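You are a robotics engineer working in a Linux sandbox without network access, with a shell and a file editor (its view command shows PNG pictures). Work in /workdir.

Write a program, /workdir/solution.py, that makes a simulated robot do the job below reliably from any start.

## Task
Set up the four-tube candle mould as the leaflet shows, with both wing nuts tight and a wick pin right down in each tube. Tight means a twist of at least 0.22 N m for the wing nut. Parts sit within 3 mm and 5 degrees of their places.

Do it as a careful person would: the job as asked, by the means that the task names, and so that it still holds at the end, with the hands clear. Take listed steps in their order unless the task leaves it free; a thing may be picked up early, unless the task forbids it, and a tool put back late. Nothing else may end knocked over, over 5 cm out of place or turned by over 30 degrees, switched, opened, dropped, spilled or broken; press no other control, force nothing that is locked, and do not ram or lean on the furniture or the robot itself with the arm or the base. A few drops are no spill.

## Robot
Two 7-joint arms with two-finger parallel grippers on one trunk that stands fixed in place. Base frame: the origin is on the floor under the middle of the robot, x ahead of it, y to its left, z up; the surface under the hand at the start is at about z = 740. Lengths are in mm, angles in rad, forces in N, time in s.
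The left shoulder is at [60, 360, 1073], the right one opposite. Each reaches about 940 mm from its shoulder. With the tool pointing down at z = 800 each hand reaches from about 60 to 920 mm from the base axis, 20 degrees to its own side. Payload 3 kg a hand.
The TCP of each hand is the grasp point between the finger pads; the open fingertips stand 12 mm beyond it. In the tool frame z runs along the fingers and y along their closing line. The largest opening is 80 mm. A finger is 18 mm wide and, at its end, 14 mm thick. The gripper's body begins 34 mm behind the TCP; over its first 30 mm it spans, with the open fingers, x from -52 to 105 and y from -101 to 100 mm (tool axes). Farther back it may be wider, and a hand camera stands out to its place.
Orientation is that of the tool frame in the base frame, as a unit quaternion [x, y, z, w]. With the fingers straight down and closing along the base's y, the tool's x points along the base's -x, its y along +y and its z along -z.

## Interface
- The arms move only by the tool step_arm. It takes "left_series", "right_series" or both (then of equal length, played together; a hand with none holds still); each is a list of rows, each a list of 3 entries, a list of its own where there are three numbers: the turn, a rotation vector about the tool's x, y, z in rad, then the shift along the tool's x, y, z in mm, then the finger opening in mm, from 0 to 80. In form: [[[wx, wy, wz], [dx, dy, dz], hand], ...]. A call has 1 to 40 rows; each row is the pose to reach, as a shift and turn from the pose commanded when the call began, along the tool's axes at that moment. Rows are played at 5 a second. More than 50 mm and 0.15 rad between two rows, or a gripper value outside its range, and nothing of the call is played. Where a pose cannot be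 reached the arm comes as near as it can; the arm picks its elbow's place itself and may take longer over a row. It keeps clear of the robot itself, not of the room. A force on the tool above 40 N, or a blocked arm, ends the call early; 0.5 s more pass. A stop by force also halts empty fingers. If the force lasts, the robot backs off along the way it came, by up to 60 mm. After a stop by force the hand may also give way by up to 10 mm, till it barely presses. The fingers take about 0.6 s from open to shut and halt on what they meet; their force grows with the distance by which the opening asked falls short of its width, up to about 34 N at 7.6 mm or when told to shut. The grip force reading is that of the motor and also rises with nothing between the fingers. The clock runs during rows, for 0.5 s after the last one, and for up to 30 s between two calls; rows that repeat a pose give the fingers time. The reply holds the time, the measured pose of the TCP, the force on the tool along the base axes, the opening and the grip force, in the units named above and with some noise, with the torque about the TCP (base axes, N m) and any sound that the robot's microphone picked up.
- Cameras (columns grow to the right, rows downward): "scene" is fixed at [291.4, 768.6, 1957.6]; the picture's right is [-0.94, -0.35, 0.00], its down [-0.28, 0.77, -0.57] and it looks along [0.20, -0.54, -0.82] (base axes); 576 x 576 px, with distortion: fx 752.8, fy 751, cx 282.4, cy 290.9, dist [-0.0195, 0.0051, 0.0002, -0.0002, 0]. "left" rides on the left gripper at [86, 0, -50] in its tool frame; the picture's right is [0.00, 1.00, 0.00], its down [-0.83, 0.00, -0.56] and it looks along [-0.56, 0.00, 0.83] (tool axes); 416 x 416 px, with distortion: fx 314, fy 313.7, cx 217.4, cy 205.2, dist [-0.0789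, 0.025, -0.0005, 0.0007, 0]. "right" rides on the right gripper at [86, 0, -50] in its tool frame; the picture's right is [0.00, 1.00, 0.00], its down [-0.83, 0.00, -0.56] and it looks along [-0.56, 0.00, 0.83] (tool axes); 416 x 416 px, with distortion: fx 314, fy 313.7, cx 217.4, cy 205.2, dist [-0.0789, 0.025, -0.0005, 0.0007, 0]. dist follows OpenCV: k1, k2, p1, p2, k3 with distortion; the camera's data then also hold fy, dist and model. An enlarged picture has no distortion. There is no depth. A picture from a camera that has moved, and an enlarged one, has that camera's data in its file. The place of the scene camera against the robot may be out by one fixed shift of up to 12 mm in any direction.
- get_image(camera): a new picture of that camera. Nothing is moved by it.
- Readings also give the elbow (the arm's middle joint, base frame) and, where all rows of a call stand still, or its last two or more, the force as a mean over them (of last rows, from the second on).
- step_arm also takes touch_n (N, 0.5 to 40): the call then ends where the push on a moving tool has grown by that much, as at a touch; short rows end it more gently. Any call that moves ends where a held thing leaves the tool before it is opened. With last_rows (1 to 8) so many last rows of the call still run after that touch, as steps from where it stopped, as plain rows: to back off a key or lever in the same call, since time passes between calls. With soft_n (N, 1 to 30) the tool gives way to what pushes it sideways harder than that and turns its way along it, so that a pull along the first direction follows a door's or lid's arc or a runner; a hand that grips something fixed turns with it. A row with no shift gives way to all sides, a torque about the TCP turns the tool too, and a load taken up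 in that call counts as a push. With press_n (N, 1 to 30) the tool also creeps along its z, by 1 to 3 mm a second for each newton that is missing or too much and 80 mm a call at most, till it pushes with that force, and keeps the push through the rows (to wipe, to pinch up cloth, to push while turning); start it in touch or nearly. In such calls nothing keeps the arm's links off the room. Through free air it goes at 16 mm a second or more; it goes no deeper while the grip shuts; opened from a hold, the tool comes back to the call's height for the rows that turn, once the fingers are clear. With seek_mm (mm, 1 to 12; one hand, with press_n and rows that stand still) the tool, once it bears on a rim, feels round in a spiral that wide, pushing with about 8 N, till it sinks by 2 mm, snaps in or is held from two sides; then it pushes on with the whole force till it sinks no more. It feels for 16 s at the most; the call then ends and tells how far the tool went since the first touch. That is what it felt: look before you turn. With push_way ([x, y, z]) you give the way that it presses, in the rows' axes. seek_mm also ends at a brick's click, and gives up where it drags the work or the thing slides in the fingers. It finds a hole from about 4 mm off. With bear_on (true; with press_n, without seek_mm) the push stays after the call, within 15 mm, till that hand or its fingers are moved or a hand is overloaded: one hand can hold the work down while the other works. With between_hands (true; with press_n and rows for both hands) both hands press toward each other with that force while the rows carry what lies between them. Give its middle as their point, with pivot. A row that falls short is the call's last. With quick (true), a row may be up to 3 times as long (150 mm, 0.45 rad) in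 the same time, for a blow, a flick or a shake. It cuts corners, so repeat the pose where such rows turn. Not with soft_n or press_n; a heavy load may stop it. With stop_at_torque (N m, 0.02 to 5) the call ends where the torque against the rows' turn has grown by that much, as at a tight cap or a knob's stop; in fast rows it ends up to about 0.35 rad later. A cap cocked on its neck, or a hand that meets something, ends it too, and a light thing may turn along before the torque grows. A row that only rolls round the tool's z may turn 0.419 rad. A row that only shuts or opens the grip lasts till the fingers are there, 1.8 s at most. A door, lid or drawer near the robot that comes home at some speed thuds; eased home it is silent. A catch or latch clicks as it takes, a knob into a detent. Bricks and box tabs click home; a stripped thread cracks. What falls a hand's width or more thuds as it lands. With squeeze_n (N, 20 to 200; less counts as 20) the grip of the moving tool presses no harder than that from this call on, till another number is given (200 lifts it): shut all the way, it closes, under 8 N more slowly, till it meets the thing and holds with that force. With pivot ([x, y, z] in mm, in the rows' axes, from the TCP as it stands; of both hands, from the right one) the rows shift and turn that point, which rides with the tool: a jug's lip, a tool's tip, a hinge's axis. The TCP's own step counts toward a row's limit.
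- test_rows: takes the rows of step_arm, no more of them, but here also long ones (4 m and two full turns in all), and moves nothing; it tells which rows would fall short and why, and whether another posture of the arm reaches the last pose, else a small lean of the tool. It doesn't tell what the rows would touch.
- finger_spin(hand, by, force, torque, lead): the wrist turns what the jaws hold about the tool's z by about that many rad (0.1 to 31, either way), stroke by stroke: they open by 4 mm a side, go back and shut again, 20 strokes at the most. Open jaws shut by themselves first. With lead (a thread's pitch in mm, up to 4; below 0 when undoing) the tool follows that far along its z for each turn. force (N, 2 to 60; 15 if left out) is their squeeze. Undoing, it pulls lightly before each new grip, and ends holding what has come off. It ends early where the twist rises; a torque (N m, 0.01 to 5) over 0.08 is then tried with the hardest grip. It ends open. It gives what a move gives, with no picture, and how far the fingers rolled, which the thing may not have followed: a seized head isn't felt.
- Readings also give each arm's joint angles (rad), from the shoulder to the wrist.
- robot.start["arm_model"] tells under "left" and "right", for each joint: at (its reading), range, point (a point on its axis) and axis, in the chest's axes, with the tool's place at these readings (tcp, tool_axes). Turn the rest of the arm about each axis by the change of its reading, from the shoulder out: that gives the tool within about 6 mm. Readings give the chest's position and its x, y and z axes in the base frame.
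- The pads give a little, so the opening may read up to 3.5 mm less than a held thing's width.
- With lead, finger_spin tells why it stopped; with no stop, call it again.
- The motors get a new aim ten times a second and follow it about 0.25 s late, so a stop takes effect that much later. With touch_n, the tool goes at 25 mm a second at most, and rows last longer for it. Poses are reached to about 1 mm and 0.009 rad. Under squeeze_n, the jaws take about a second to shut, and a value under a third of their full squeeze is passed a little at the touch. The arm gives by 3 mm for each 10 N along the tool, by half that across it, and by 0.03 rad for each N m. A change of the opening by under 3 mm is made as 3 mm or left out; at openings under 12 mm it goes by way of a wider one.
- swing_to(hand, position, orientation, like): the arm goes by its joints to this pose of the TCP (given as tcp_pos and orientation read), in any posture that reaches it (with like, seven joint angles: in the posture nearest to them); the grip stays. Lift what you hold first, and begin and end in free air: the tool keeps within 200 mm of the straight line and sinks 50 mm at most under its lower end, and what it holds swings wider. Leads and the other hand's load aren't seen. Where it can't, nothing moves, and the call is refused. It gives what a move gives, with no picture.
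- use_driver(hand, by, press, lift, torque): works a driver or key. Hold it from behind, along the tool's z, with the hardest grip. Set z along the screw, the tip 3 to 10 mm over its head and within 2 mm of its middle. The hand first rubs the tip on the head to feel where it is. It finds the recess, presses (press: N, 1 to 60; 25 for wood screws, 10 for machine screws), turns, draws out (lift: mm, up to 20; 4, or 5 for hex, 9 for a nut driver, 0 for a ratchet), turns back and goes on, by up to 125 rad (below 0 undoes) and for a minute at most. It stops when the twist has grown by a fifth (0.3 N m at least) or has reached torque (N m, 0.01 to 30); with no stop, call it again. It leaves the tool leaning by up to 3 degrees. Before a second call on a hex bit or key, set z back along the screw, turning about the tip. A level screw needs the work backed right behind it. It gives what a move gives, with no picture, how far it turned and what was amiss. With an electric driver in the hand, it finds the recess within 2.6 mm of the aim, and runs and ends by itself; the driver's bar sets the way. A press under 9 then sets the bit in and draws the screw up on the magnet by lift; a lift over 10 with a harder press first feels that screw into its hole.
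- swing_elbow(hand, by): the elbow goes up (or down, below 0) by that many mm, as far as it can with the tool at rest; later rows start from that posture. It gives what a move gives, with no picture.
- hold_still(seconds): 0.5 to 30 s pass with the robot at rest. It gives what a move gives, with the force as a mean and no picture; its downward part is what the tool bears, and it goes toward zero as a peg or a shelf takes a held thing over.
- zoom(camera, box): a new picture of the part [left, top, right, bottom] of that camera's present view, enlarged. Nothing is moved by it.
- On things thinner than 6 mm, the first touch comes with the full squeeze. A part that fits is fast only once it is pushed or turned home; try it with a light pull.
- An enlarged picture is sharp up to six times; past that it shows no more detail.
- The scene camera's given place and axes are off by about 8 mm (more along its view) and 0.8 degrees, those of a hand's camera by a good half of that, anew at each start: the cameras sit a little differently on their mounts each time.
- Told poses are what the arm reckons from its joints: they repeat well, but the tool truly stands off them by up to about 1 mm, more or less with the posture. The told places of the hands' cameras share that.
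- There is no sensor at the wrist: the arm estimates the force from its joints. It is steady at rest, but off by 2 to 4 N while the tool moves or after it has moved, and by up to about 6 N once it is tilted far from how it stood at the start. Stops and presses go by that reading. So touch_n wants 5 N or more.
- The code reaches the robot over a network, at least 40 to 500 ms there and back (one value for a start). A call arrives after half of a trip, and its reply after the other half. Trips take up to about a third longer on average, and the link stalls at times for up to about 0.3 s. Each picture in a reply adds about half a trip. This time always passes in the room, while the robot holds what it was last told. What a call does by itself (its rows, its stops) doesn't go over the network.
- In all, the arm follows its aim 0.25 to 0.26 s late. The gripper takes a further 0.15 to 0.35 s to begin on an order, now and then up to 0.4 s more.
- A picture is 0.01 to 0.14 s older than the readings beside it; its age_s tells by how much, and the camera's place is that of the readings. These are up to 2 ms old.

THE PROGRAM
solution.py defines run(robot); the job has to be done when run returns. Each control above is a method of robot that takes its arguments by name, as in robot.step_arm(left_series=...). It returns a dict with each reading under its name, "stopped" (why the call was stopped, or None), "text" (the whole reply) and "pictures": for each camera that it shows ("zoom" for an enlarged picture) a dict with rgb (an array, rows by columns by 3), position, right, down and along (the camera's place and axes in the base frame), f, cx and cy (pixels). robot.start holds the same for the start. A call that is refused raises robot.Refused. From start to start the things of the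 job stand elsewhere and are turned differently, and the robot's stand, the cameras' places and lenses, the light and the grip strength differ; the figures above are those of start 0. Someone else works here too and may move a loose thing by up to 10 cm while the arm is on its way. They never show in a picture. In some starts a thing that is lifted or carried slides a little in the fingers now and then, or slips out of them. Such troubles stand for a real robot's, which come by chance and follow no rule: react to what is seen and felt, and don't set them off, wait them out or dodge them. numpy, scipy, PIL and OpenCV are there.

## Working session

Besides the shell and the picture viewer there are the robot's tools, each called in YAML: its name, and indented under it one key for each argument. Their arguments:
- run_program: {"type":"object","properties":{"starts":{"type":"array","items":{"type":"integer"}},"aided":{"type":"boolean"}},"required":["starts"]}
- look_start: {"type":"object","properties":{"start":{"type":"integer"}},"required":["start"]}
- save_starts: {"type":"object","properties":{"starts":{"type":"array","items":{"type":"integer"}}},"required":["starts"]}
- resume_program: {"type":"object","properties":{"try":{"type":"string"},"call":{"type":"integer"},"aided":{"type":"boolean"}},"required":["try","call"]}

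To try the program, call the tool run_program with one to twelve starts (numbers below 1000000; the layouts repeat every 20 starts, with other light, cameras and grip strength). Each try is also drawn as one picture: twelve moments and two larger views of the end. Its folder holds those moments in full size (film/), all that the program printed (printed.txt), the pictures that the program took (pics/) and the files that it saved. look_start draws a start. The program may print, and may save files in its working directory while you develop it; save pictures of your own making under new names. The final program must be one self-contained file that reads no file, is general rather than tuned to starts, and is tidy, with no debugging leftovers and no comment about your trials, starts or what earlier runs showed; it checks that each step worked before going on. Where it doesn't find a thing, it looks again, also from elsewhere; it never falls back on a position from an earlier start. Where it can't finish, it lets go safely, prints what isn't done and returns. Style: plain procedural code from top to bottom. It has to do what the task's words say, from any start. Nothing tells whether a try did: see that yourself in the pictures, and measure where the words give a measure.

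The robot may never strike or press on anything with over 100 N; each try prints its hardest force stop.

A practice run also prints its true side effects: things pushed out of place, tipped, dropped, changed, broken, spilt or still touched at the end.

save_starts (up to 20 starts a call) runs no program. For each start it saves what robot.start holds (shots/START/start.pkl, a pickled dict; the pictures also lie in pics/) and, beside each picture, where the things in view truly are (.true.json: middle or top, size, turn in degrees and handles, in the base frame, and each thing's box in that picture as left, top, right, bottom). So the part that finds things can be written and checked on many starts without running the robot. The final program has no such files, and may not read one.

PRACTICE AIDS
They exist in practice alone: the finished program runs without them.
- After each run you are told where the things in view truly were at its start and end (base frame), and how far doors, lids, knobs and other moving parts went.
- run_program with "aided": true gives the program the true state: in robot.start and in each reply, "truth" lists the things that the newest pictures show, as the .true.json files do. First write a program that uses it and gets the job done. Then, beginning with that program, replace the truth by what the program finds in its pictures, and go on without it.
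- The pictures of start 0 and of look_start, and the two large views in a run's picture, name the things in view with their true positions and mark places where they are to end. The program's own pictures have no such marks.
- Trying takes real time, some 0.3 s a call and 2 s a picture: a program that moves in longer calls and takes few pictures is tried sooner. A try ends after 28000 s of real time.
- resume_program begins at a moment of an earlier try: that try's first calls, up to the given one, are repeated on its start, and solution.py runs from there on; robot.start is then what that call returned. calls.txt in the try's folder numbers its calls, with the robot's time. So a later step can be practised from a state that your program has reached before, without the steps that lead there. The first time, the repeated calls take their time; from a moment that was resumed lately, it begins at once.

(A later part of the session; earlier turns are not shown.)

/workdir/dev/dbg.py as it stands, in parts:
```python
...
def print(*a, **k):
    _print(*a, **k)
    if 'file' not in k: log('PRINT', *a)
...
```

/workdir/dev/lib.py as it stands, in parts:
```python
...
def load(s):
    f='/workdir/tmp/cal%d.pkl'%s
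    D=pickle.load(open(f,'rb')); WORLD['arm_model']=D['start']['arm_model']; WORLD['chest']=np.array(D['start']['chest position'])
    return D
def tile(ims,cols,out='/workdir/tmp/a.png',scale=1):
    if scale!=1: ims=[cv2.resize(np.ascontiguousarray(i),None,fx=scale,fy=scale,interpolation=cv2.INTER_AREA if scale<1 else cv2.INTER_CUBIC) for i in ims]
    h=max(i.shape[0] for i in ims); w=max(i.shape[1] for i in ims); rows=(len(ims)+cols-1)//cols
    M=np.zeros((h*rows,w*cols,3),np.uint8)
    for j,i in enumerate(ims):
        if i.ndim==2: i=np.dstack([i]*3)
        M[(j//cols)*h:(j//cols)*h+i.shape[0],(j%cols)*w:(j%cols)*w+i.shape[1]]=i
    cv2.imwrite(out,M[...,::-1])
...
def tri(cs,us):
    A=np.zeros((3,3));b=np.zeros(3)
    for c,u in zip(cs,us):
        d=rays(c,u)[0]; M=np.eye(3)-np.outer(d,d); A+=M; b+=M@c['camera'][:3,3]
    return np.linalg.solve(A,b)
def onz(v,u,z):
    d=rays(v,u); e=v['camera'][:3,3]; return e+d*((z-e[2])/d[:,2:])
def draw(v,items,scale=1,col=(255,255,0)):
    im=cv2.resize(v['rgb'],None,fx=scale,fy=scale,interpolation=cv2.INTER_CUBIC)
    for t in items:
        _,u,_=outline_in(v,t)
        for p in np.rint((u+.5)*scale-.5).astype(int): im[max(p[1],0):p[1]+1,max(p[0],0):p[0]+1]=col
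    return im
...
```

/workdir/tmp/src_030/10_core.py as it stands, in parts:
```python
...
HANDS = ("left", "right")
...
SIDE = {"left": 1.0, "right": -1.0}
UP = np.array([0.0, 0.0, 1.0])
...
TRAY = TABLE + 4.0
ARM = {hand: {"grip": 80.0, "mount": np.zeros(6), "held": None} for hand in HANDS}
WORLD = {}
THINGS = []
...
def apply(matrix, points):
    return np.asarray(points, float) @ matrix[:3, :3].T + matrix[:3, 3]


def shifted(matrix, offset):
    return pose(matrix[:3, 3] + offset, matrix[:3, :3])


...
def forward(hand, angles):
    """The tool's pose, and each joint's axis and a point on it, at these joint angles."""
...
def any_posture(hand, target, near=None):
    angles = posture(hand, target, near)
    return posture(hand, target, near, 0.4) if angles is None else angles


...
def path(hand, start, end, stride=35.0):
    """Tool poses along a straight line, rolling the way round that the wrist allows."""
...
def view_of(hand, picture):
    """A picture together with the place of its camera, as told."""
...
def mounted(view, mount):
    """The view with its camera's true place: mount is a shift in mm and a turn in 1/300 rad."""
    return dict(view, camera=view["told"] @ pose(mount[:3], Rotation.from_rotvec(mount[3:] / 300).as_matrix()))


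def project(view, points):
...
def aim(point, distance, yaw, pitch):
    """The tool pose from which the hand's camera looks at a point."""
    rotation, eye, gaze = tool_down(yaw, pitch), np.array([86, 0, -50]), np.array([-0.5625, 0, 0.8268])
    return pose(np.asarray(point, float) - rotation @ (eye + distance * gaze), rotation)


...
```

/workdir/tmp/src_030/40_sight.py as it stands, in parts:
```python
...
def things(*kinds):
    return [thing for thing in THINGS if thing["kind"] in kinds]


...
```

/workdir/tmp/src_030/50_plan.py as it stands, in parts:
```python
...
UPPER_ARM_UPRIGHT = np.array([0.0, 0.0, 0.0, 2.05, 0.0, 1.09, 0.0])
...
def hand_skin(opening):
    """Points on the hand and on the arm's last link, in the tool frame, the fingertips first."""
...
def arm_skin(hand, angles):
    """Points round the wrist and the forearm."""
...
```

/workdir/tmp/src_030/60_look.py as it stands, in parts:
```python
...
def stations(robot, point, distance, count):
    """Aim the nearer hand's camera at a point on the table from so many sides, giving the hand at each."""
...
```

```bash
cd /workdir && grep -nE "CHECKPOINT|INJECT|Setback|PUSH|TAKE|search [a-z ]+ [0-9] \[\(" runs/030_start66/log.txt | cut -c1-220 | tail -42; ls shots | head -40
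```

```text
806:[1342 3032] search tube 1 [([653, 182, 759], 92)]
844:[1404 3181] PRINT Setback: the right arm did not get through (stopped (right hand): the arm was blocked; the commanded pose is now the measured one)
868:[1449 3278] search tube 1 [([666, 184, 758], 91)]
915:[1527 3454] PRINT Setback: the right arm did not get through (stopped (right hand): the arm was blocked; the commanded pose is now the measured one)
948:[1588 3581] search tube 1 [([666, 184, 759], 91)]
986:[1650 3724] PRINT Setback: the right arm did not get through (stopped (right hand): the arm was blocked; the commanded pose is now the measured one)
994:[1658 3740] PRINT Setback: the left arm did not get through (stopped (left hand): the arm was blocked; the commanded pose is now the measured one)
997:[1660 3743] PRINT Setback: the left arm did not get through (stopped (left hand): the arm was blocked; the commanded pose is now the measured one)
998:[1660 3743] CHECKPOINT FAILED too many setbacks with the tube
1002:[1664 3752] CHECKPOINT tube -26
1003:[1664 3752] TAKE tube left cost 0.0 lean 0 yaw 15  open 48 [541.68 438.35 842.  ] to seat
1018:[1682 3788] CHECKPOINT tube 26
1019:[1682 3788] TAKE tube left cost 0.3 lean 0 yaw 0  open 48 [476.37 385.66 842.  ] to seat
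1033:[1700 3826] CHECKPOINT trough 0
1034:[1700 3826] TAKE trough right cost 3.6 lean 6 yaw -0  open 64 [ 452.09 -207.26  758.  ] to seat
1044:[1714 3852] INJECT DROP trough [484.71 -16.1  926.43]
1047:[1716 3855] PRINT Setback: injected
1054:[1732 3880] search trough 1 [([484, -18, 752], 0)]
1059:[1738 3900] TAKE trough right cost 9.2 lean 0 yaw 160  open 70 [393.28  16.07 769.5 ] to rest [390. -46. 740.] tip 0
1069:[1752 3962] TAKE trough right cost 1.1 lean 6 yaw -21  open 70 [390. -46. 754.] to seat
1075:[1760 3977] INJECT DROP trough [389.89 -45.8  785.6 ]
1077:[1762 3979] PRINT Setback: injected
1084:[1779 4006] search trough 1 [([389, -47, 752], 0)]
1095:[1797 4061] search spacer 2 [([463, -314, 752], 0)]
1116:[1835 4150] search right tray 1 [([428, -339, 746], 0)]
1117:[1835 4150] search block 1 [([455, -412, 766], 0)]
1118:[1835 4150] search pin 4 [([574, -376, 753], 92), ([484, -410, 826], 1), ([433, -418, 827], 1), ([381, -421, 827], 1)]
1125:[1843 4184] search spacer 1 [([518, -324, 752], 0)]
1130:[1849 4196] search nut 2 [([399, -336, 752], 87), ([329, -357, 755], 0)]
1139:[1861 4229] TAKE trough left cost 1.3 lean 0 yaw -20  open 70 [389.36 -46.49 754.  ] to seat
1149:[1874 4256] INJECT DROP trough [470.11  35.9  946.  ]
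1151:[1876 4260] PRINT Setback: injected
1158:[1892 4285] search trough 1 [([436, -90, 752], 0)]
1166:[1902 4314] TAKE trough right cost 1.6 lean 0 yaw -8  open 70 [466.06 -92.81 754.  ] to seat
1179:[1919 4352] CHECKPOINT spacer -125
1180:[1919 4352] TAKE spacer right cost 3.9 lean 6 yaw 41  open 32 [ 466.11 -311.7   760.15] to seat
1195:[1938 4416] CHECKPOINT spacer 125
1196:[1938 4416] TAKE spacer right cost 5.6 lean 6 yaw 4  open 32 [ 513.73 -324.71  761.04] to seat
1211:[1958 4468] CHECKPOINT nut -125
1212:[1958 4468] TAKE nut right cost 13.9 lean 0 yaw -60  open 26 [ 407.16 -339.53  765.5 ] to rest [ 379.87 -141.86  747.99] tip 90
1227:[1982 4532] TAKE nut right cost 10.0 lean 21 yaw 120  open 55 [ 385.36 -154.56  755.3 ] to rest [ 381.32 -138.63  743.25] tip 24
1269:[1983 4550] CHECKPOINT end
0
1
10
11
12
13
14
15
16
17
18
19
2
3
4
5
6
7
8
9
```

```bash
cd /workdir && export OMP_NUM_THREADS=1 OPENBLAS_NUM_THREADS=1 && cat > tmp/shelf.py <<'E'
import sys; sys.path.insert(0,'dev')
from lib import *
S=pickle.load(open('runs/030_start66/state_0156.pkl','rb')); ARM.update(S['ARM']); WORLD.update(S['WORLD']); THINGS[:]=S['THINGS']
print(WORLD['chest'])
def ev(hand,spot,yaw,pitch,hit):
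    T=aim([*spot,TRAY],420,yaw*SIDE[hand],pitch); q=any_posture(hand,T)
    print(hand,'target',T[:3,3],q)
    qs=np.linspace(UPPER_ARM_UPRIGHT,q,200); d=[np.linalg.norm(forward(hand,a)[0][:3,3]-hit) for a in qs]; k=np.argmin(d)
    for kk in (0,40,80,120,k,199):
        tool,axes,j=forward(hand,qs[kk]); A=arm_skin(hand,qs[kk]); H=apply(tool,hand_skin(60)); P=np.r_[A,H]
        print('  ',kk,'*'*(kk==k),'miss %.1f'%d[kk],'tcp',tool[:3,3],'j5',j[5],'j6',j[6],'elbow',j[3],'toolz',tool[:3,2],'top x>680 %.0f'%P[P[:,0]>680][:,2].max() if (P[:,0]>680).any() else '')
ev('right',(700,-90),-70,15,[657.4,-192.2,1094.3])
ev('right',(700,-330),0,28,[680.9,-345.8,1089.2])
ev('left',(700,150),-70,15,[683.4,246.4,1084])
m=WORLD['arm_model']['right']
for k in m: print(k,np.array(m[k]))
E
python3 tmp/shelf.py; sed -n 262,273p runs/030_start66/log.txt | cut -c1-120
```

```text
[  -0.2    0.1 1073. ]
right target [ 676.68 -154.08 1070.01] [ 0.38  0.43  0.    1.45 -0.2   1.44 -0.8 ]
[412 953] swing_to r {'hand': 'right'} pos [ 544.7  -79.7 1096.2] F [ 0.5 -0.9 -0.1] M [ 0.07 -0.35  0.26] open 80.1 | s
[413 954] swing_to r {'hand': 'right'} pos [ 653.5 -186.  1096.3] F [ 1.6 -0.4  0.5] M [ 0.34 -0.19  0.04] open 80.1 | s
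[414 956] swing_to r {'hand': 'right'} pos [ 657.4 -192.2 1094.3] F [-0.3  0.1 -0.2] M [ 0.33 -0.3   0.08] open 80.1 | t
[414 956] PRINT Setback: the right arm did not get through (stopped (right hand): the arm was blocked; the commanded pos
[415 958] hold_still r {'seconds': 1.5} pos [ 656.6 -191.4 1094.6] F [ 0.3 -0.9  0.8] M [ 0.43 -0.38  0.06] open 80.1 | 
[416 961] swing_to r {'hand': 'right'} pos [ 646.7 -278.7 1089.8] F [-0.1 -0.6 -0.2] M [ 0.23 -0.26  0.05] open 80.1 | s
[417 963] swing_to r {'hand': 'right'} pos [ 609.8 -359.4 1078.2] F [-0.3  0.1 -0.2] M [ 0.17 -0.43  0.1 ] open 80.1 | s
[418 966] swing_to r {'hand': 'right'} pos [ 330.1 -350.5 1329.9] F [ 0.  -0.5 -0.5] M [ 0.24 -0.14 -0.15] open 80.1 | s
[420 970] swing_to l {'hand': 'left'} pos [ 609.9  360.2 1079. ] F [-0.7 -0.7  0.2] M [-0.01  0.06  0.29] open 80.1 | st
[421 972] swing_to l {'hand': 'left'} pos [ 673.7  277.  1087.6] F [ 0.2  0.9 -0.1] M [-0.23  0.02 -0.12] open 80.1 | st
[422 973] swing_to l {'hand': 'left'} pos [ 683.4  246.4 1084. ] F [-1.2 -0.7 -0.1] M [-0.05  0.04  0.02] open 80.1 | th
[422 973] PRINT Setback: the left arm did not get through (stopped (left hand): the force on the tool passed its limit aTraceback (most recent call last):
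  File "/workdir/tmp/shelf.py", line 12, in <module>
    ev('right',(700,-90),-70,15,[657.4,-192.2,1094.3])
    ~~^^^^^^^^^^^^^^^^^^^^^^^^^^^^^^^^^^^^^^^^^^^^^^^^
  File "/workdir/tmp/shelf.py", line 11, in ev
    print('  ',kk,'*'*(kk==k),'miss %.1f'%d[kk],'tcp',tool[:3,3],'j5',j[5],'j6',j[6],'elbow',j[3],'toolz',tool[:3,2],'top x>680 %.0f'%P[P[:,0]>680][:,2].max() if (P[:,0]>680).any() else '')
                  ~~~^^~~~~~~
TypeError: can't multiply sequence by non-int of type 'numpy.bool'
```

```bash
cd /workdir && export OMP_NUM_THREADS=1 OPENBLAS_NUM_THREADS=1 && sed -n 246,264p runs/030_start66/log.txt | cut -c1-100; cat > tmp/shelf.py <<'E'
import sys; sys.path.insert(0,'dev')
import lib
from lib import *
S=pickle.load(open('runs/030_start66/state_0156.pkl','rb')); ARM.update(S['ARM']); WORLD.update(S['WORLD']); THINGS[:]=S['THINGS']
HITS={'right':[[657.4,-192.2,1094.3],[680.9,-345.8,1089.2],[650.3,-283.8,1087.8]],'left':[[683.4,246.4,1084],[679.3,260.8,1086.4]]}
def desc(hand,q):
    tool,axes,j=forward(hand,q)
    return 'tcp %s j5 %s ax5 %s j6 %s toolz %s'%(tool[:3,3].round(),j[5].round(),axes[5],j[6].round(),tool[:3,2])
def swing(robot,hand,q):
    qs=np.linspace(ARM[hand]['angles'],q,100)
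    for h in HITS[hand]:
        d=[np.linalg.norm(forward(hand,a)[0][:3,3]-h) for a in qs]
        if min(d)<6: print('   HIT?',h,'%.1f'%min(d),desc(hand,qs[np.argmin(d)]))
    ARM[hand].update(angles=q,pose=forward(hand,q)[0]); print(' swing',hand,desc(hand,q))
def go(robot,hand,*T,stride=0):
    q=any_posture(hand,T[-1],ARM[hand]['angles']); ARM[hand].update(angles=q,pose=T[-1])
lib.swing=swing; lib.go=go; lib.fingers=lambda *a:None
for spot in eval(sys.argv[1]):
    print(spot)
    for h in stations(None,np.array(spot),420,4): pass
E
python3 tmp/shelf.py "[(700,-90),(450,-330),(700,-330),(450,-90),(700,-330),(700,150)]" | cut -c1-200
```

```text
[380 883] swing_to r {'hand': 'right'} pos [ 487.  -262.1 1213.8] F [ 0.3 -0.1 -0.5] M [ 0.08 -0.31 
[381 885] swing_to r {'hand': 'right'} pos [ 330.4 -350.  1330.1] F [ 0.2  0.2 -0.3] M [ 0.09 -0.2  
[383 888] swing_to l {'hand': 'left'} pos [ 457.5  390.  1077.1] F [0.  0.2 1.1] M [-0.32 -0.04  0.1
[386 892] swing_to l {'hand': 'left'} pos [ 426.7  453.3 1069.4] F [ 0.6 -1.  -0.1] M [0.09 0.03 0.1
[389 896] swing_to l {'hand': 'left'} pos [ 460.5  402.  1077. ] F [-1.4  0.8  0.4] M [-0.25  0.01  
[392 901] swing_to l {'hand': 'left'} pos [ 434.3  383.  1064.8] F [-0.5  0.4 -0.5] M [-0.02  0.15  
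[393 904] swing_to l {'hand': 'left'} pos [ 411.1  334.7 1069.8] F [-1.5 -0.8 -0.5] M [ 0.18 -0.37 -
[395 905] search tube 1 []
[396 917] swing_to l {'hand': 'left'} pos [ 329.4  349.3 1330.2] F [-1.6 -0.5 -0.5] M [ 0.05 -0.16 -
[398 921] swing_to r {'hand': 'right'} pos [ 434.1 -231.2 1229.1] F [ 1.  -0.7 -0.6] M [0.19 0.02 0.
[399 922] swing_to r {'hand': 'right'} pos [ 456.7  -89.9 1077. ] F [ 0.7  0.4 -0.3] M [ 0.31 -0.01 
[402 926] swing_to r {'hand': 'right'} pos [ 441.1 -124.6 1072.1] F [ 0.6 -1.5  0.6] M [ 0.36 -0.03 
[403 928] swing_to r {'hand': 'right'} pos [ 426.7 -154.5 1069.7] F [-0.8 -1.   2. ] M [ 0.43 -0.27 
[406 931] swing_to r {'hand': 'right'} pos [ 460.5 -102.5 1076.8] F [-0.9 -1.7  0.4] M [ 0.33 -0.27 
[409 938] swing_to r {'hand': 'right'} pos [ 410.9  -33.8 1070.1] F [ 0.8 -2.2 -1.4] M [0.46 0.05 0.
[411 939] search tube 1 []
[412 953] swing_to r {'hand': 'right'} pos [ 544.7  -79.7 1096.2] F [ 0.5 -0.9 -0.1] M [ 0.07 -0.35 
[413 954] swing_to r {'hand': 'right'} pos [ 653.5 -186.  1096.3] F [ 1.6 -0.4  0.5] M [ 0.34 -0.19 
[414 956] swing_to r {'hand': 'right'} pos [ 657.4 -192.2 1094.3] F [-0.3  0.1 -0.2] M [ 0.33 -0.3  
(700, -90)
 swing left tcp [ 524.  214. 1188.] j5 [ 440.  241. 1396.] ax5 [0.3  0.95 0.  ] j6 [ 524.  214. 1288.] toolz [-0.  0. -1.]
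 swing left tcp [ 330.  350. 1330.] j5 [ 242.  353. 1537.] ax5 [ 0.04  1.   -0.  ] j6 [ 330.  350. 1430.] toolz [ 0. -0. -1.]
 swing right tcp [ 609. -360. 1078.] j5 [ 521. -360. 1285.] ax5 [-0.  1. -0.] j6 [ 609. -360. 1178.] toolz [ 0. -0. -1.]
 swing right tcp [ 656. -262. 1079.] j5 [ 585. -259. 1292.] ax5 [-0.23  0.97 -0.09] j6 [ 663. -251. 1178.] toolz [-0.07 -0.11 -0.99]
 swing right tcp [ 677. -154. 1070.] j5 [ 615. -138. 1286.] ax5 [-0.42  0.89 -0.19] j6 [ 685. -130. 1167.] toolz [-0.09 -0.24 -0.97]
 swing right tcp [ 710. -103. 1077.] j5 [ 587.  -92. 1264.] ax5 [-0.55  0.73 -0.41] j6 [ 684.  -71. 1168.] toolz [ 0.26 -0.31 -0.91]
 swing right tcp [ 661.  -34. 1070.] j5 [ 609. -109. 1276.] ax5 [-0.32  0.91  0.25] j6 [ 676.  -55. 1167.] toolz [-0.15  0.21 -0.97]
 swing right tcp [ 617.  -88. 1060.] j5 [ 550. -141. 1268.] ax5 [-0.35  0.93  0.12] j6 [ 624.  -98. 1159.] toolz [-0.07  0.1  -0.99]
 swing right tcp [ 559. -141. 1041.] j5 [ 478. -177. 1248.] ax5 [-0.4   0.92  0.  ] j6 [ 559. -141. 1141.] toolz [ 0.  0. -1.]
(450, -330)
 swing right tcp [ 457. -330. 1077.] j5 [ 476. -335. 1301.] ax5 [-0.05  1.    0.03] j6 [ 504. -330. 1165.] toolz [-0.47 -0.   -0.88]
 swing right tcp [ 426. -394. 1070.] j5 [ 358. -354. 1281.] ax5 [-0.14  0.96 -0.23] j6 [ 435. -370. 1167.] toolz [-0.09 -0.24 -0.97]
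 swing right tcp [ 461. -343. 1077.] j5 [ 328. -317. 1257.] ax5 [-0.37  0.84 -0.39] j6 [ 434. -311. 1168.] toolz [ 0.26 -0.31 -0.91]
 swing right tcp [ 411. -274. 1070.] j5 [ 354. -322. 1283.] ax5 [-0.01  0.98  0.22] j6 [ 426. -296. 1167.] toolz [-0.15  0.21 -0.97]
(700, -330)
 swing right tcp [ 512. -312. 1083.] j5 [ 438. -336. 1294.] ax5 [-0.01  0.99  0.11] j6 [ 519. -323. 1182.] toolz [-0.07  0.11 -0.99]
 swing right tcp [ 609. -360. 1078.] j5 [ 521. -360. 1285.] ax5 [-0.  1. -0.] j6 [ 609. -360. 1178.] toolz [ 0. -0. -1.]
   HIT? [680.9, -345.8, 1089.2] 0.3 tcp [ 681. -346. 1089.] j5 [ 644. -349. 1311.] ax5 [-0.02  1.    0.01] j6 [ 704. -346. 1186.] toolz [-0.24  0.01 -0.97]
 swing right tcp [ 681. -346. 1089.] j5 [ 645. -348. 1311.] ax5 [-0.02  1.    0.01] j6 [ 705. -346. 1186.] toolz [-0.24  0.01 -0.97]
   HIT? [680.9, -345.8, 1089.2] 0.3 tcp [ 681. -346. 1089.] j5 [ 645. -348. 1311.] ax5 [-0.02  1.    0.01] j6 [ 705. -346. 1186.] toolz [-0.24  0.01 -0.97]
 swing right tcp [ 706. -330. 1077.] j5 [ 726. -334. 1301.] ax5 [-0.04  1.    0.02] j6 [ 753. -330. 1165.] toolz [-0.47  0.   -0.88]
 swing right tcp [ 704. -367. 1075.] j5 [ 679. -343. 1297.] ax5 [-0.05  0.99 -0.11] j6 [ 733. -355. 1170.] toolz [-0.29 -0.13 -0.95]
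 swing right tcp [ 677. -394. 1070.] j5 [ 608. -352. 1280.] ax5 [-0.11  0.97 -0.23] j6 [ 685. -370. 1167.] toolz [-0.09 -0.24 -0.97]
 swing right tcp [ 710. -342. 1076.] j5 [ 575. -311. 1254.] ax5 [-0.3   0.88 -0.38] j6 [ 684. -311. 1168.] toolz [ 0.26 -0.31 -0.91]
 swing right tcp [ 685. -322. 1064.] j5 [ 590. -315. 1268.] ax5 [-0.13  0.99 -0.1 ] j6 [ 681. -313. 1164.] toolz [ 0.04 -0.09 -0.99]
 swing right tcp [ 661. -274. 1070.] j5 [ 604. -319. 1283.] ax5 [0.02 0.98 0.21] j6 [ 676. -295. 1167.] toolz [-0.15  0.21 -0.97]
(450, -90)
 swing right tcp [ 457.  -90. 1077.] j5 [ 484. -128. 1297.] ax5 [-0.38  0.9   0.2 ] j6 [ 504.  -90. 1165.] toolz [-0.47  0.   -0.88]
 swing right tcp [ 427. -154. 1070.] j5 [ 375. -154. 1289.] ax5 [-0.6   0.78 -0.14] j6 [ 436. -130. 1167.] toolz [-0.09 -0.24 -0.97]
 swing right tcp [ 461. -103. 1077.] j5 [ 354. -108. 1274.] ax5 [-0.76  0.52 -0.39] j6 [ 434.  -71. 1168.] toolz [ 0.26 -0.31 -0.91]
 swing right tcp [ 411.  -34. 1070.] j5 [ 365. -121. 1272.] ax5 [-0.47  0.85  0.26] j6 [ 426.  -55. 1167.] toolz [-0.15  0.21 -0.97]
(700, -330)
 swing right tcp [ 545.  -79. 1095.] j5 [ 513. -137. 1310.] ax5 [-0.36  0.91  0.19] j6 [ 568.  -91. 1192.] toolz [-0.23  0.11 -0.97]
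 swing right tcp [ 653. -184. 1095.] j5 [ 643. -213. 1318.] ax5 [-0.22  0.97  0.11] j6 [ 687. -188. 1190.] toolz [-0.34  0.03 -0.94]
   HIT? [657.4, -192.2, 1094.3] 1.2 tcp [ 658. -192. 1095.] j5 [ 649. -219. 1318.] ax5 [-0.21  0.97  0.11] j6 [ 693. -195. 1189.] toolz [-0.35  0.03 -0.94]
 swing right tcp [ 706. -330. 1077.] j5 [ 726. -334. 1301.] ax5 [-0.04  1.    0.02] j6 [ 753. -330. 1165.] toolz [-0.47  0.   -0.88]
 swing right tcp [ 704. -367. 1075.] j5 [ 679. -343. 1297.] ax5 [-0.05  0.99 -0.11] j6 [ 733. -355. 1170.] toolz [-0.29 -0.13 -0.95]
 swing right tcp [ 677. -394. 1070.] j5 [ 608. -352. 1280.] ax5 [-0.11  0.97 -0.23] j6 [ 685. -370. 1167.] toolz [-0.09 -0.24 -0.97]
 swing right tcp [ 710. -342. 1076.] j5 [ 575. -311. 1254.] ax5 [-0.3   0.88 -0.38] j6 [ 684. -311. 1168.] toolz [ 0.26 -0.31 -0.91]
 swing right tcp [ 685. -322. 1064.] j5 [ 590. -315. 1268.] ax5 [-0.13  0.99 -0.1 ] j6 [ 681. -313. 1164.] toolz [ 0.04 -0.09 -0.99]
 swing right tcp [ 661. -274. 1070.] j5 [ 604. -319. 1283.] ax5 [0.02 0.98 0.21] j6 [ 676. -295. 1167.] toolz [-0.15  0.21 -0.97]
(700, 150)
 swing right tcp [ 609. -360. 1078.] j5 [ 521. -360. 1285.] ax5 [-0.  1. -0.] j6 [ 609. -360. 1178.] toolz [ 0. -0. -1.]
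 swing right tcp [ 330. -350. 1330.] j5 [ 242. -353. 1537.] ax5 [-0.04  1.    0.  ] j6 [ 330. -350. 1430.] toolz [ 0.  0. -1.]
 swing left tcp [ 609.  360. 1078.] j5 [ 521.  360. 1285.] ax5 [-0.  1. -0.] j6 [ 609.  360. 1178.] toolz [ 0. -0. -1.]
 swing left tcp [ 650.  290. 1077.] j5 [ 577.  283. 1290.] ax5 [0.19 0.98 0.1 ] j6 [ 656.  279. 1176.] toolz [-0.06  0.11 -0.99]
 swing left tcp [ 677.  214. 1070.] j5 [ 613.  192. 1285.] ax5 [0.35 0.91 0.2 ] j6 [ 685.  190. 1167.] toolz [-0.09  0.24 -0.97]
 swing left tcp [ 711.  163. 1077.] j5 [ 584.  148. 1262.] ax5 [0.5  0.76 0.4 ] j6 [ 684.  131. 1168.] toolz [ 0.26  0.31 -0.91]
 swing left tcp [ 661.   94. 1070.] j5 [ 607.  162. 1278.] ax5 [ 0.24  0.94 -0.24] j6 [ 676.  115. 1167.] toolz [-0.15 -0.21 -0.97]
 swing left tcp [ 616.  150. 1060.] j5 [ 547.  195. 1269.] ax5 [ 0.26  0.96 -0.12] j6 [ 623.  160. 1159.] toolz [-0.07 -0.1  -0.99]
 swing left tcp [ 558.  202. 1041.] j5 [ 474.  228. 1248.] ax5 [ 0.3   0.95 -0.  ] j6 [ 558.  202. 1141.] toolz [ 0. -0. -1.]
```

```bash
cd /workdir && python3 - <<'E'
import cv2,glob,numpy as np
ims=[]
for s in range(20):
    f=glob.glob('shots/%d/pics/*scene.png'%s)[0]; im=cv2.resize(cv2.imread(f),(360,360),interpolation=cv2.INTER_AREA); cv2.putText(im,str(s),(5,22),0,0.8,(0,255,255),2); ims.append(im)
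cv2.imwrite('tmp/a.png',np.vstack([np.hstack(ims[i:i+5]) for i in range(0,20,5)]))
E
cat dev/x_swing.py | head -40; cat dev/xlib.py | head -30
```

```text
np.set_printoptions(precision=2, suppress=True, linewidth=200)
def run(robot):
    wake(robot); h = 'right'; F = open('log.txt', 'w')
    def show(tag, r):
        note(r); q = posture(h, ARM[h]['pose']); e = [forward(h, a)[2][3] for a in (ARM[h]['angles'], q)]
        print(tag, 't %.1f' % r['time'], r['stopped'], ARM[h]['pose'][:3, 3], ARM[h]['angles'], 'nom', q[[0, 1, 2, 6]], 'elbow off', np.round(e[0] - e[1]), file=F, flush=True)
        if tag in ('elbow0', 'swing0'): print([l for l in r['text'].split('\n') if not l.startswith(('left', 'right_', 'chest'))], file=F)
    def swing(T, like):
        return robot.swing_to(hand=h, position=T[:3, 3].tolist(), orientation=Rotation.from_matrix(T[:3, :3]).as_quat().tolist(), like=[float(a) for a in like])
    cases = [(pose([524, 164, 1000], tool_down(86, 6)), [-1.71, -0.71, 2.4, 1.61, 0.65, 0.97, -1.03]),
             (pose([497, -305, 976], tool_down(0)), [0.96, -0.26, -0.85, 2.52, -0.23, 0.82, 0.3]),
             (pose([483, 36, 1000], tool_down(-19)), [1.11, 0.29, -0.36, 2.09, 0.14, 0.79, 0.98]),
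             (pose([600, -100, 1000], tool_down(30)), [1.6, 1.0, -1.7, 2.0, 1.0, 1.2, 0.3])]
    go(robot, 'left', PARK['left'])
    for k, (T, like) in enumerate(cases):
        try:
            show('swing%d' % k, swing(T, like))
            show('elbow%d' % k, robot.swing_elbow(hand=h, by=300))
            show('elbow again', robot.swing_elbow(hand=h, by=20))
            show('back', swing(T, like))
            show('nominal', swing(T, posture(h, T)))
        except robot.Refused as e: print('refused', e, file=F)
    for T in (pose([450, -330, 1000], tool_down(-80, 12)), pose([600, 150, 1000], tool_down(170, 12)), pose([450, -330, 1000], tool_down(0))):
        try: show('far', swing(T, posture(h, T)))
        except robot.Refused as e: print('refused', e, file=F)
    for T in (pose([600, 150, 1000], tool_down(170, 12)), pose([450, -330, 1000], tool_down(0)), pose([600, 50, 1000], tool_down(-50, 0)), pose([450, -330, 1000], tool_down(0))):
        go(robot, h, T); show('rows', robot.hold_still(seconds=0.5))
import numpy as np, cv2, pickle, time
from scipy.spatial.transform import Rotation as Rot
S={}
def note(r):
    for h in ('left','right'):
        if h+'_tcp_pos' in r:
            S[h]=dict(p=np.array(r[h+'_tcp_pos'],float),R=Rot.from_quat(r[h+'_orientation']).as_matrix(),o=r[h+'_opening'],f=np.array(r[h+'_wrist_force']),q=np.array(r[h+'_joint angles']),g=S.get(h,{}).get('g',80))
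    return r
def Rz(a): return Rot.from_euler('z',a,degrees=True).as_matrix()
def Ry(a): return Rot.from_euler('y',a,degrees=True).as_matrix()
def down(yaw,pitch=0): return Rz(yaw)@np.diag([-1.,1,-1])@Ry(pitch)
def rows_to(h,p,R,g=None,step=40,rstep=0.13):
    s=S[h]; g=s['g'] if g is None else g; s['g']=g
    d=s['R'].T@(np.array(p,float)-s['p']); w=Rot.from_matrix(s['R'].T@R).as_rotvec()
    n=int(max(1,np.ceil(np.linalg.norm(d)/step),np.ceil(np.linalg.norm(w)/rstep)))
    return [[list(w*k/n),list(d*k/n),g] for k in range(1,n+1)]
def go(robot,h,p,R=None,g=None,step=40,hold=1,**kw):
    R=S[h]['R'] if R is None else R
    rows=rows_to(h,p,R,g,step); rows+=[rows[-1]]*hold
    r=note(robot.step_arm(**{h+'_series':rows},**kw))
    e=Rot.from_matrix(S[h]['R']@R.T).as_rotvec()
    print(h,'->',np.round(p,1),'err',np.round(S[h]['p']-p,1),np.round(e,4),'F',S[h]['f'],'o',S[h]['o'],r['stopped'],list(r.get('pictures',{})))
    return r
def project(c,P):
    d=np.array(P,float)-c['position']; z=d@c['along']; x=d@c['right']/z; y=d@c['down']/z
    if 'dist' in c:
        k1,k2,p1,p2,k3=c['dist']; r2=x*x+y*y; k=1+k1*r2+k2*r2*r2+k3*r2**3
        x,y=x*k+2*p1*x*y+p2*(r2+2*x*x),y*k+p1*(r2+2*y*y)+2*p2*x*y
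    return np.stack([c['cx']+c['f']*x,c['cy']+c.get('fy',c['f'])*y],-1)
def camof(robot,h):
```

View /workdir/tmp/a.png

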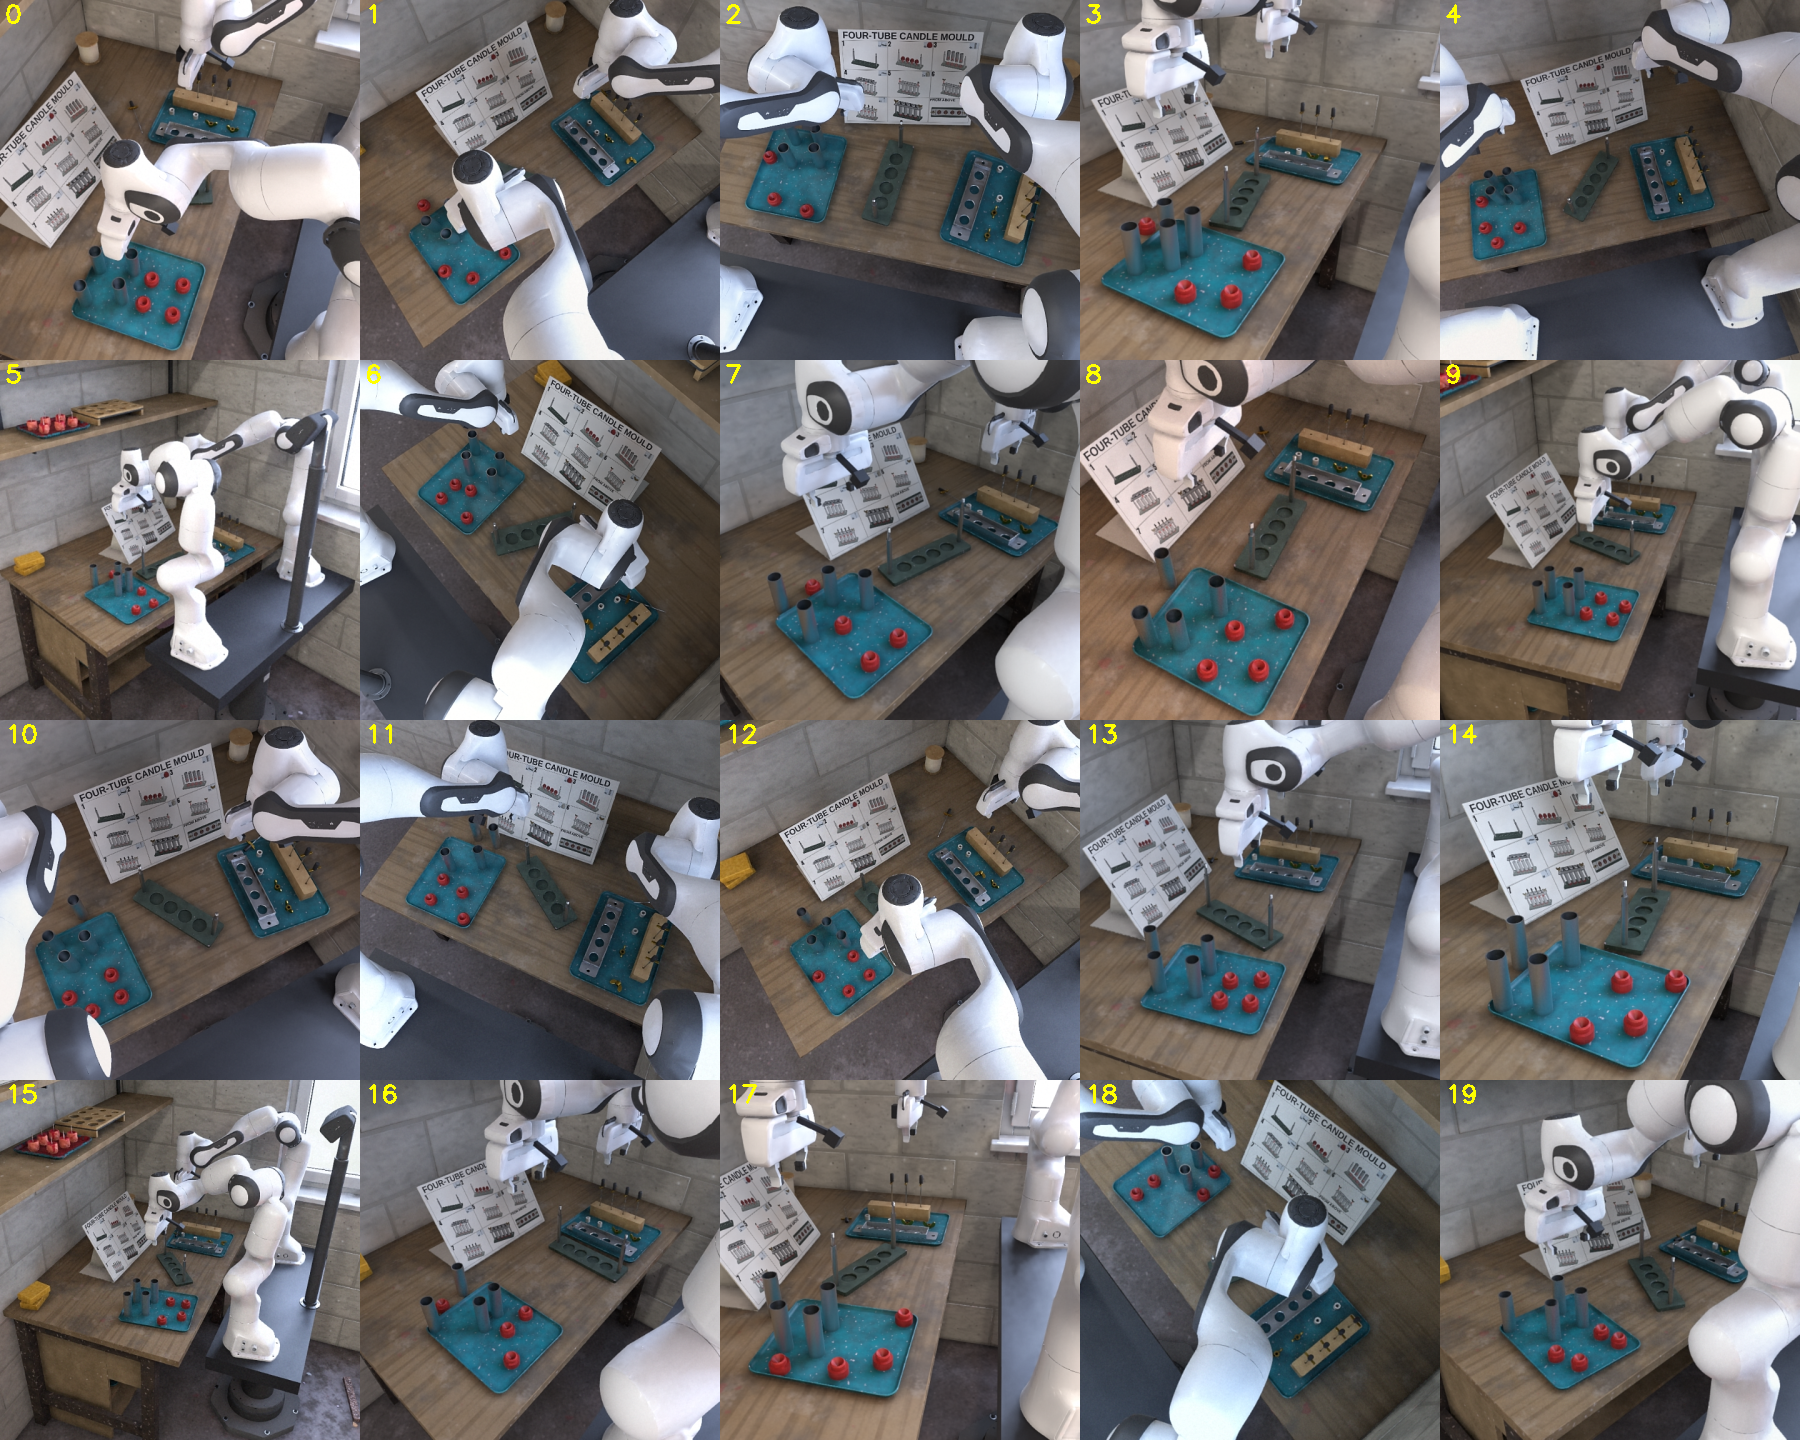

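```bash
cd /workdir && cat > tmp/shelf2.py <<'E'
import sys; sys.path.insert(0,'dev')
from lib import *
ims=[]
for s in (5,15):
    st=pickle.load(open('shots/%d/start.pkl'%s,'rb')); ARM['left'].update(pose=np.eye(4),opening=80)
    v=mounted(view_of('left',st['pictures']['scene']),np.zeros(6)); print(s,v['camera'][:3,3])
    im=cv2.resize(v['rgb'][:400,:480],None,fx=2,fy=2,interpolation=cv2.INTER_CUBIC); ims.append(im)
tile(ims,2)
E
python3 tmp/shelf2.py
```

```text
5 [-861.5 1397.2 1964.3]
15 [-171.9 1788.4 2031.6]
```

View /workdir/tmp/a.png

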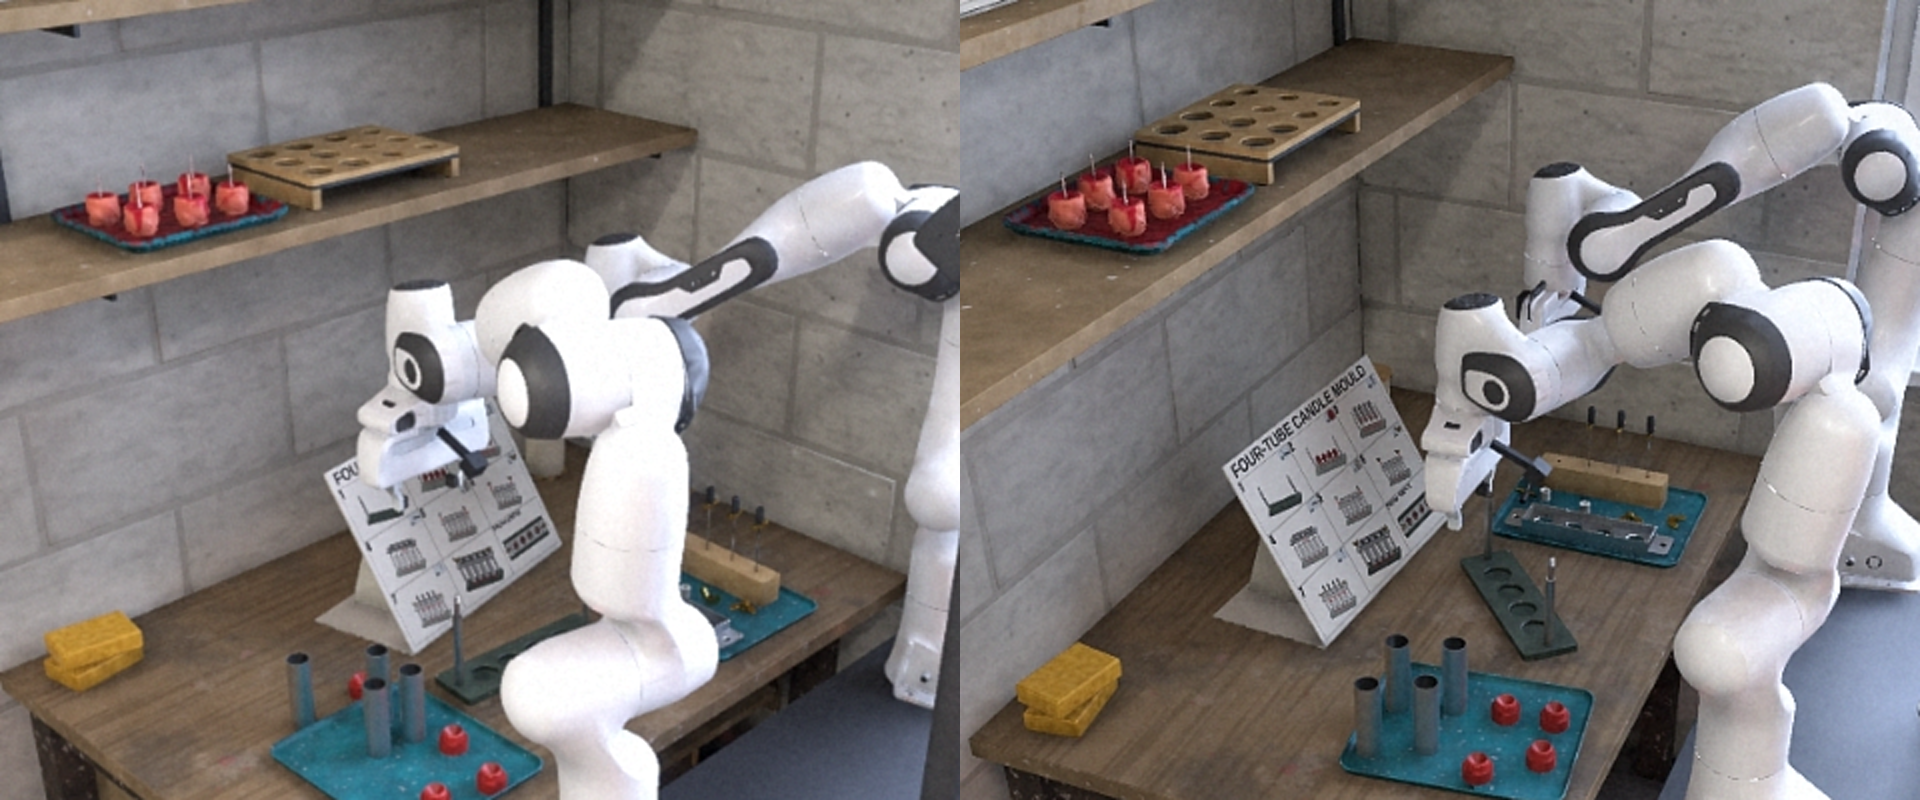

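```bash
cd /workdir && cat > tmp/shelf2.py <<'E'
import sys; sys.path.insert(0,'dev')
from lib import *
V={}
for s in (5,15):
    st=pickle.load(open('shots/%d/start.pkl'%s,'rb')); ARM['left'].update(pose=np.eye(4),opening=80)
    V[s]=mounted(view_of('left',st['pictures']['scene']),np.zeros(6))
    print(s,'tcp',st['left_tcp_pos'],st['right_tcp_pos'])
    for h,u in zip(HANDS,{5:((419,285),(614,238)),15:((510,301),(596,170))}[s]):
        p=np.array(st[h+'_tcp_pos']); zs=np.arange(200,400.); d=np.linalg.norm(project(V[s],p+zs[:,None]*UP)-np.array(u)/2,axis=1); print('  housing top',zs[d.argmin()],d.min())
P={'fr top':((697,130),(554,58)),'fr bot':((697,147),(554,76)),'br top':((568,101),(397,38)),'table bl':((3,678),(10,737)),'rack':((320,178),(311,138))}
t=[onz(V[s],np.array([P['table bl'][k]])/2,740)[0] for k,s in enumerate((5,15))]; print(t)
print('table fr',onz(V[5],np.array([[905,574]])/2,740))
W=dict(V[15],camera=shifted(V[15]['camera'],t[0]-t[1]))
for k,(a,b) in P.items(): print(k,tri([V[5],W],[np.array(a)/2,np.array(b)/2]),tri([V[5],V[15]],[np.array(a)/2,np.array(b)/2]))
E
python3 tmp/shelf2.py
```

```text
5 tcp [536.9, 201.7, 1074.7] [573.4, -200.0, 1041.9]
  housing top 302.0 0.8059568359693439
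  housing top 303.0 0.4100039473861652
15 tcp [485.2, 180.8, 1029.8] [540.4, -280.7, 1050.5]
  housing top 281.0 1.501267304706595
  housing top 276.0 0.3373010956250381
[array([1075.39,  589.48,  740.  ]), array([1081.04,  540.74,  740.  ])]
table fr [[ 282.7 -623.   740. ]]
fr top [ 720.85 -560.22 1406.26] [ 698.88 -534.29 1419.81]
fr bot [ 722.   -563.15 1377.35] [ 700.09 -537.36 1391.5 ]
br top [ 998.5  -549.28 1416.64] [ 962.81 -513.14 1432.76]
table bl [1075.39  589.48  740.  ] [1018.04  607.32  789.83]
rack [ 779.93  154.88 1458.31] [ 743.54  180.9  1476.42]
```

```bash
cd /workdir && export OMP_NUM_THREADS=1 OPENBLAS_NUM_THREADS=1 && cat dev/t_study.py; cat > tmp/v66.py <<'E'
import sys; sys.path.insert(0,'dev')
from lib import *
S=pickle.load(open('runs/030_start66/state_0156.pkl','rb')); ARM.update(S['ARM']); WORLD.update(S['WORLD'])
F=pickle.load(open('runs/030_start66/fits/034.pkl','rb')); THINGS[:]=F['THINGS']; t=THINGS[F['thing'][0]]
print(things('leaflet')[0]['place'])
tile([draw(v,[t,things('leaflet')[0]],2) for v in F['views']],2)
E
python3 tmp/v66.py
```

```text
import sys,re; sys.path.insert(0,'dev')
from lib import *
from multiprocessing import Pool
cv2.setNumThreads(1)
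def one(f):
    F=pickle.load(open(f,'rb'))
    if tuple(F['slack'])!=(3,3,3,5,5,12): return
    THINGS[:]=F['THINGS']; t=F['me']; t['place']=F['before']; t0=time.time()
    d=lambda:'%s ^%d y%d'%(np.round(middle_of(t)).astype(int),np.degrees(np.arccos(t['place'][2,2]*.99999)),heading(t['place'][:3,2]))
    a=d(); s=study(t,F['views']); return '%s %s %.0fs %s -> %s %.2f (%.2f) depth %.1f'%(f[5:],t['kind'],time.time()-t0,a,d(),s,support(t,F['views']),depth_of(t))
import os
fs=[f for f in sorted(glob.glob('runs/%s*/fits/*.pkl'%sys.argv[1])) if os.path.getsize(f)>1.5*os.path.getsize(sorted(glob.glob(os.path.dirname(f)+'/*.pkl'))[0])]
with Pool(2) as p:
    for r in p.imap(one,fs):
        if r: print(r,flush=True)
[[  0.99  -0.17   0.   696.07]
 [  0.17   0.99   0.   125.6 ]
 [  0.     0.     1.   740.04]
 [  0.     0.     0.     1.  ]]
```

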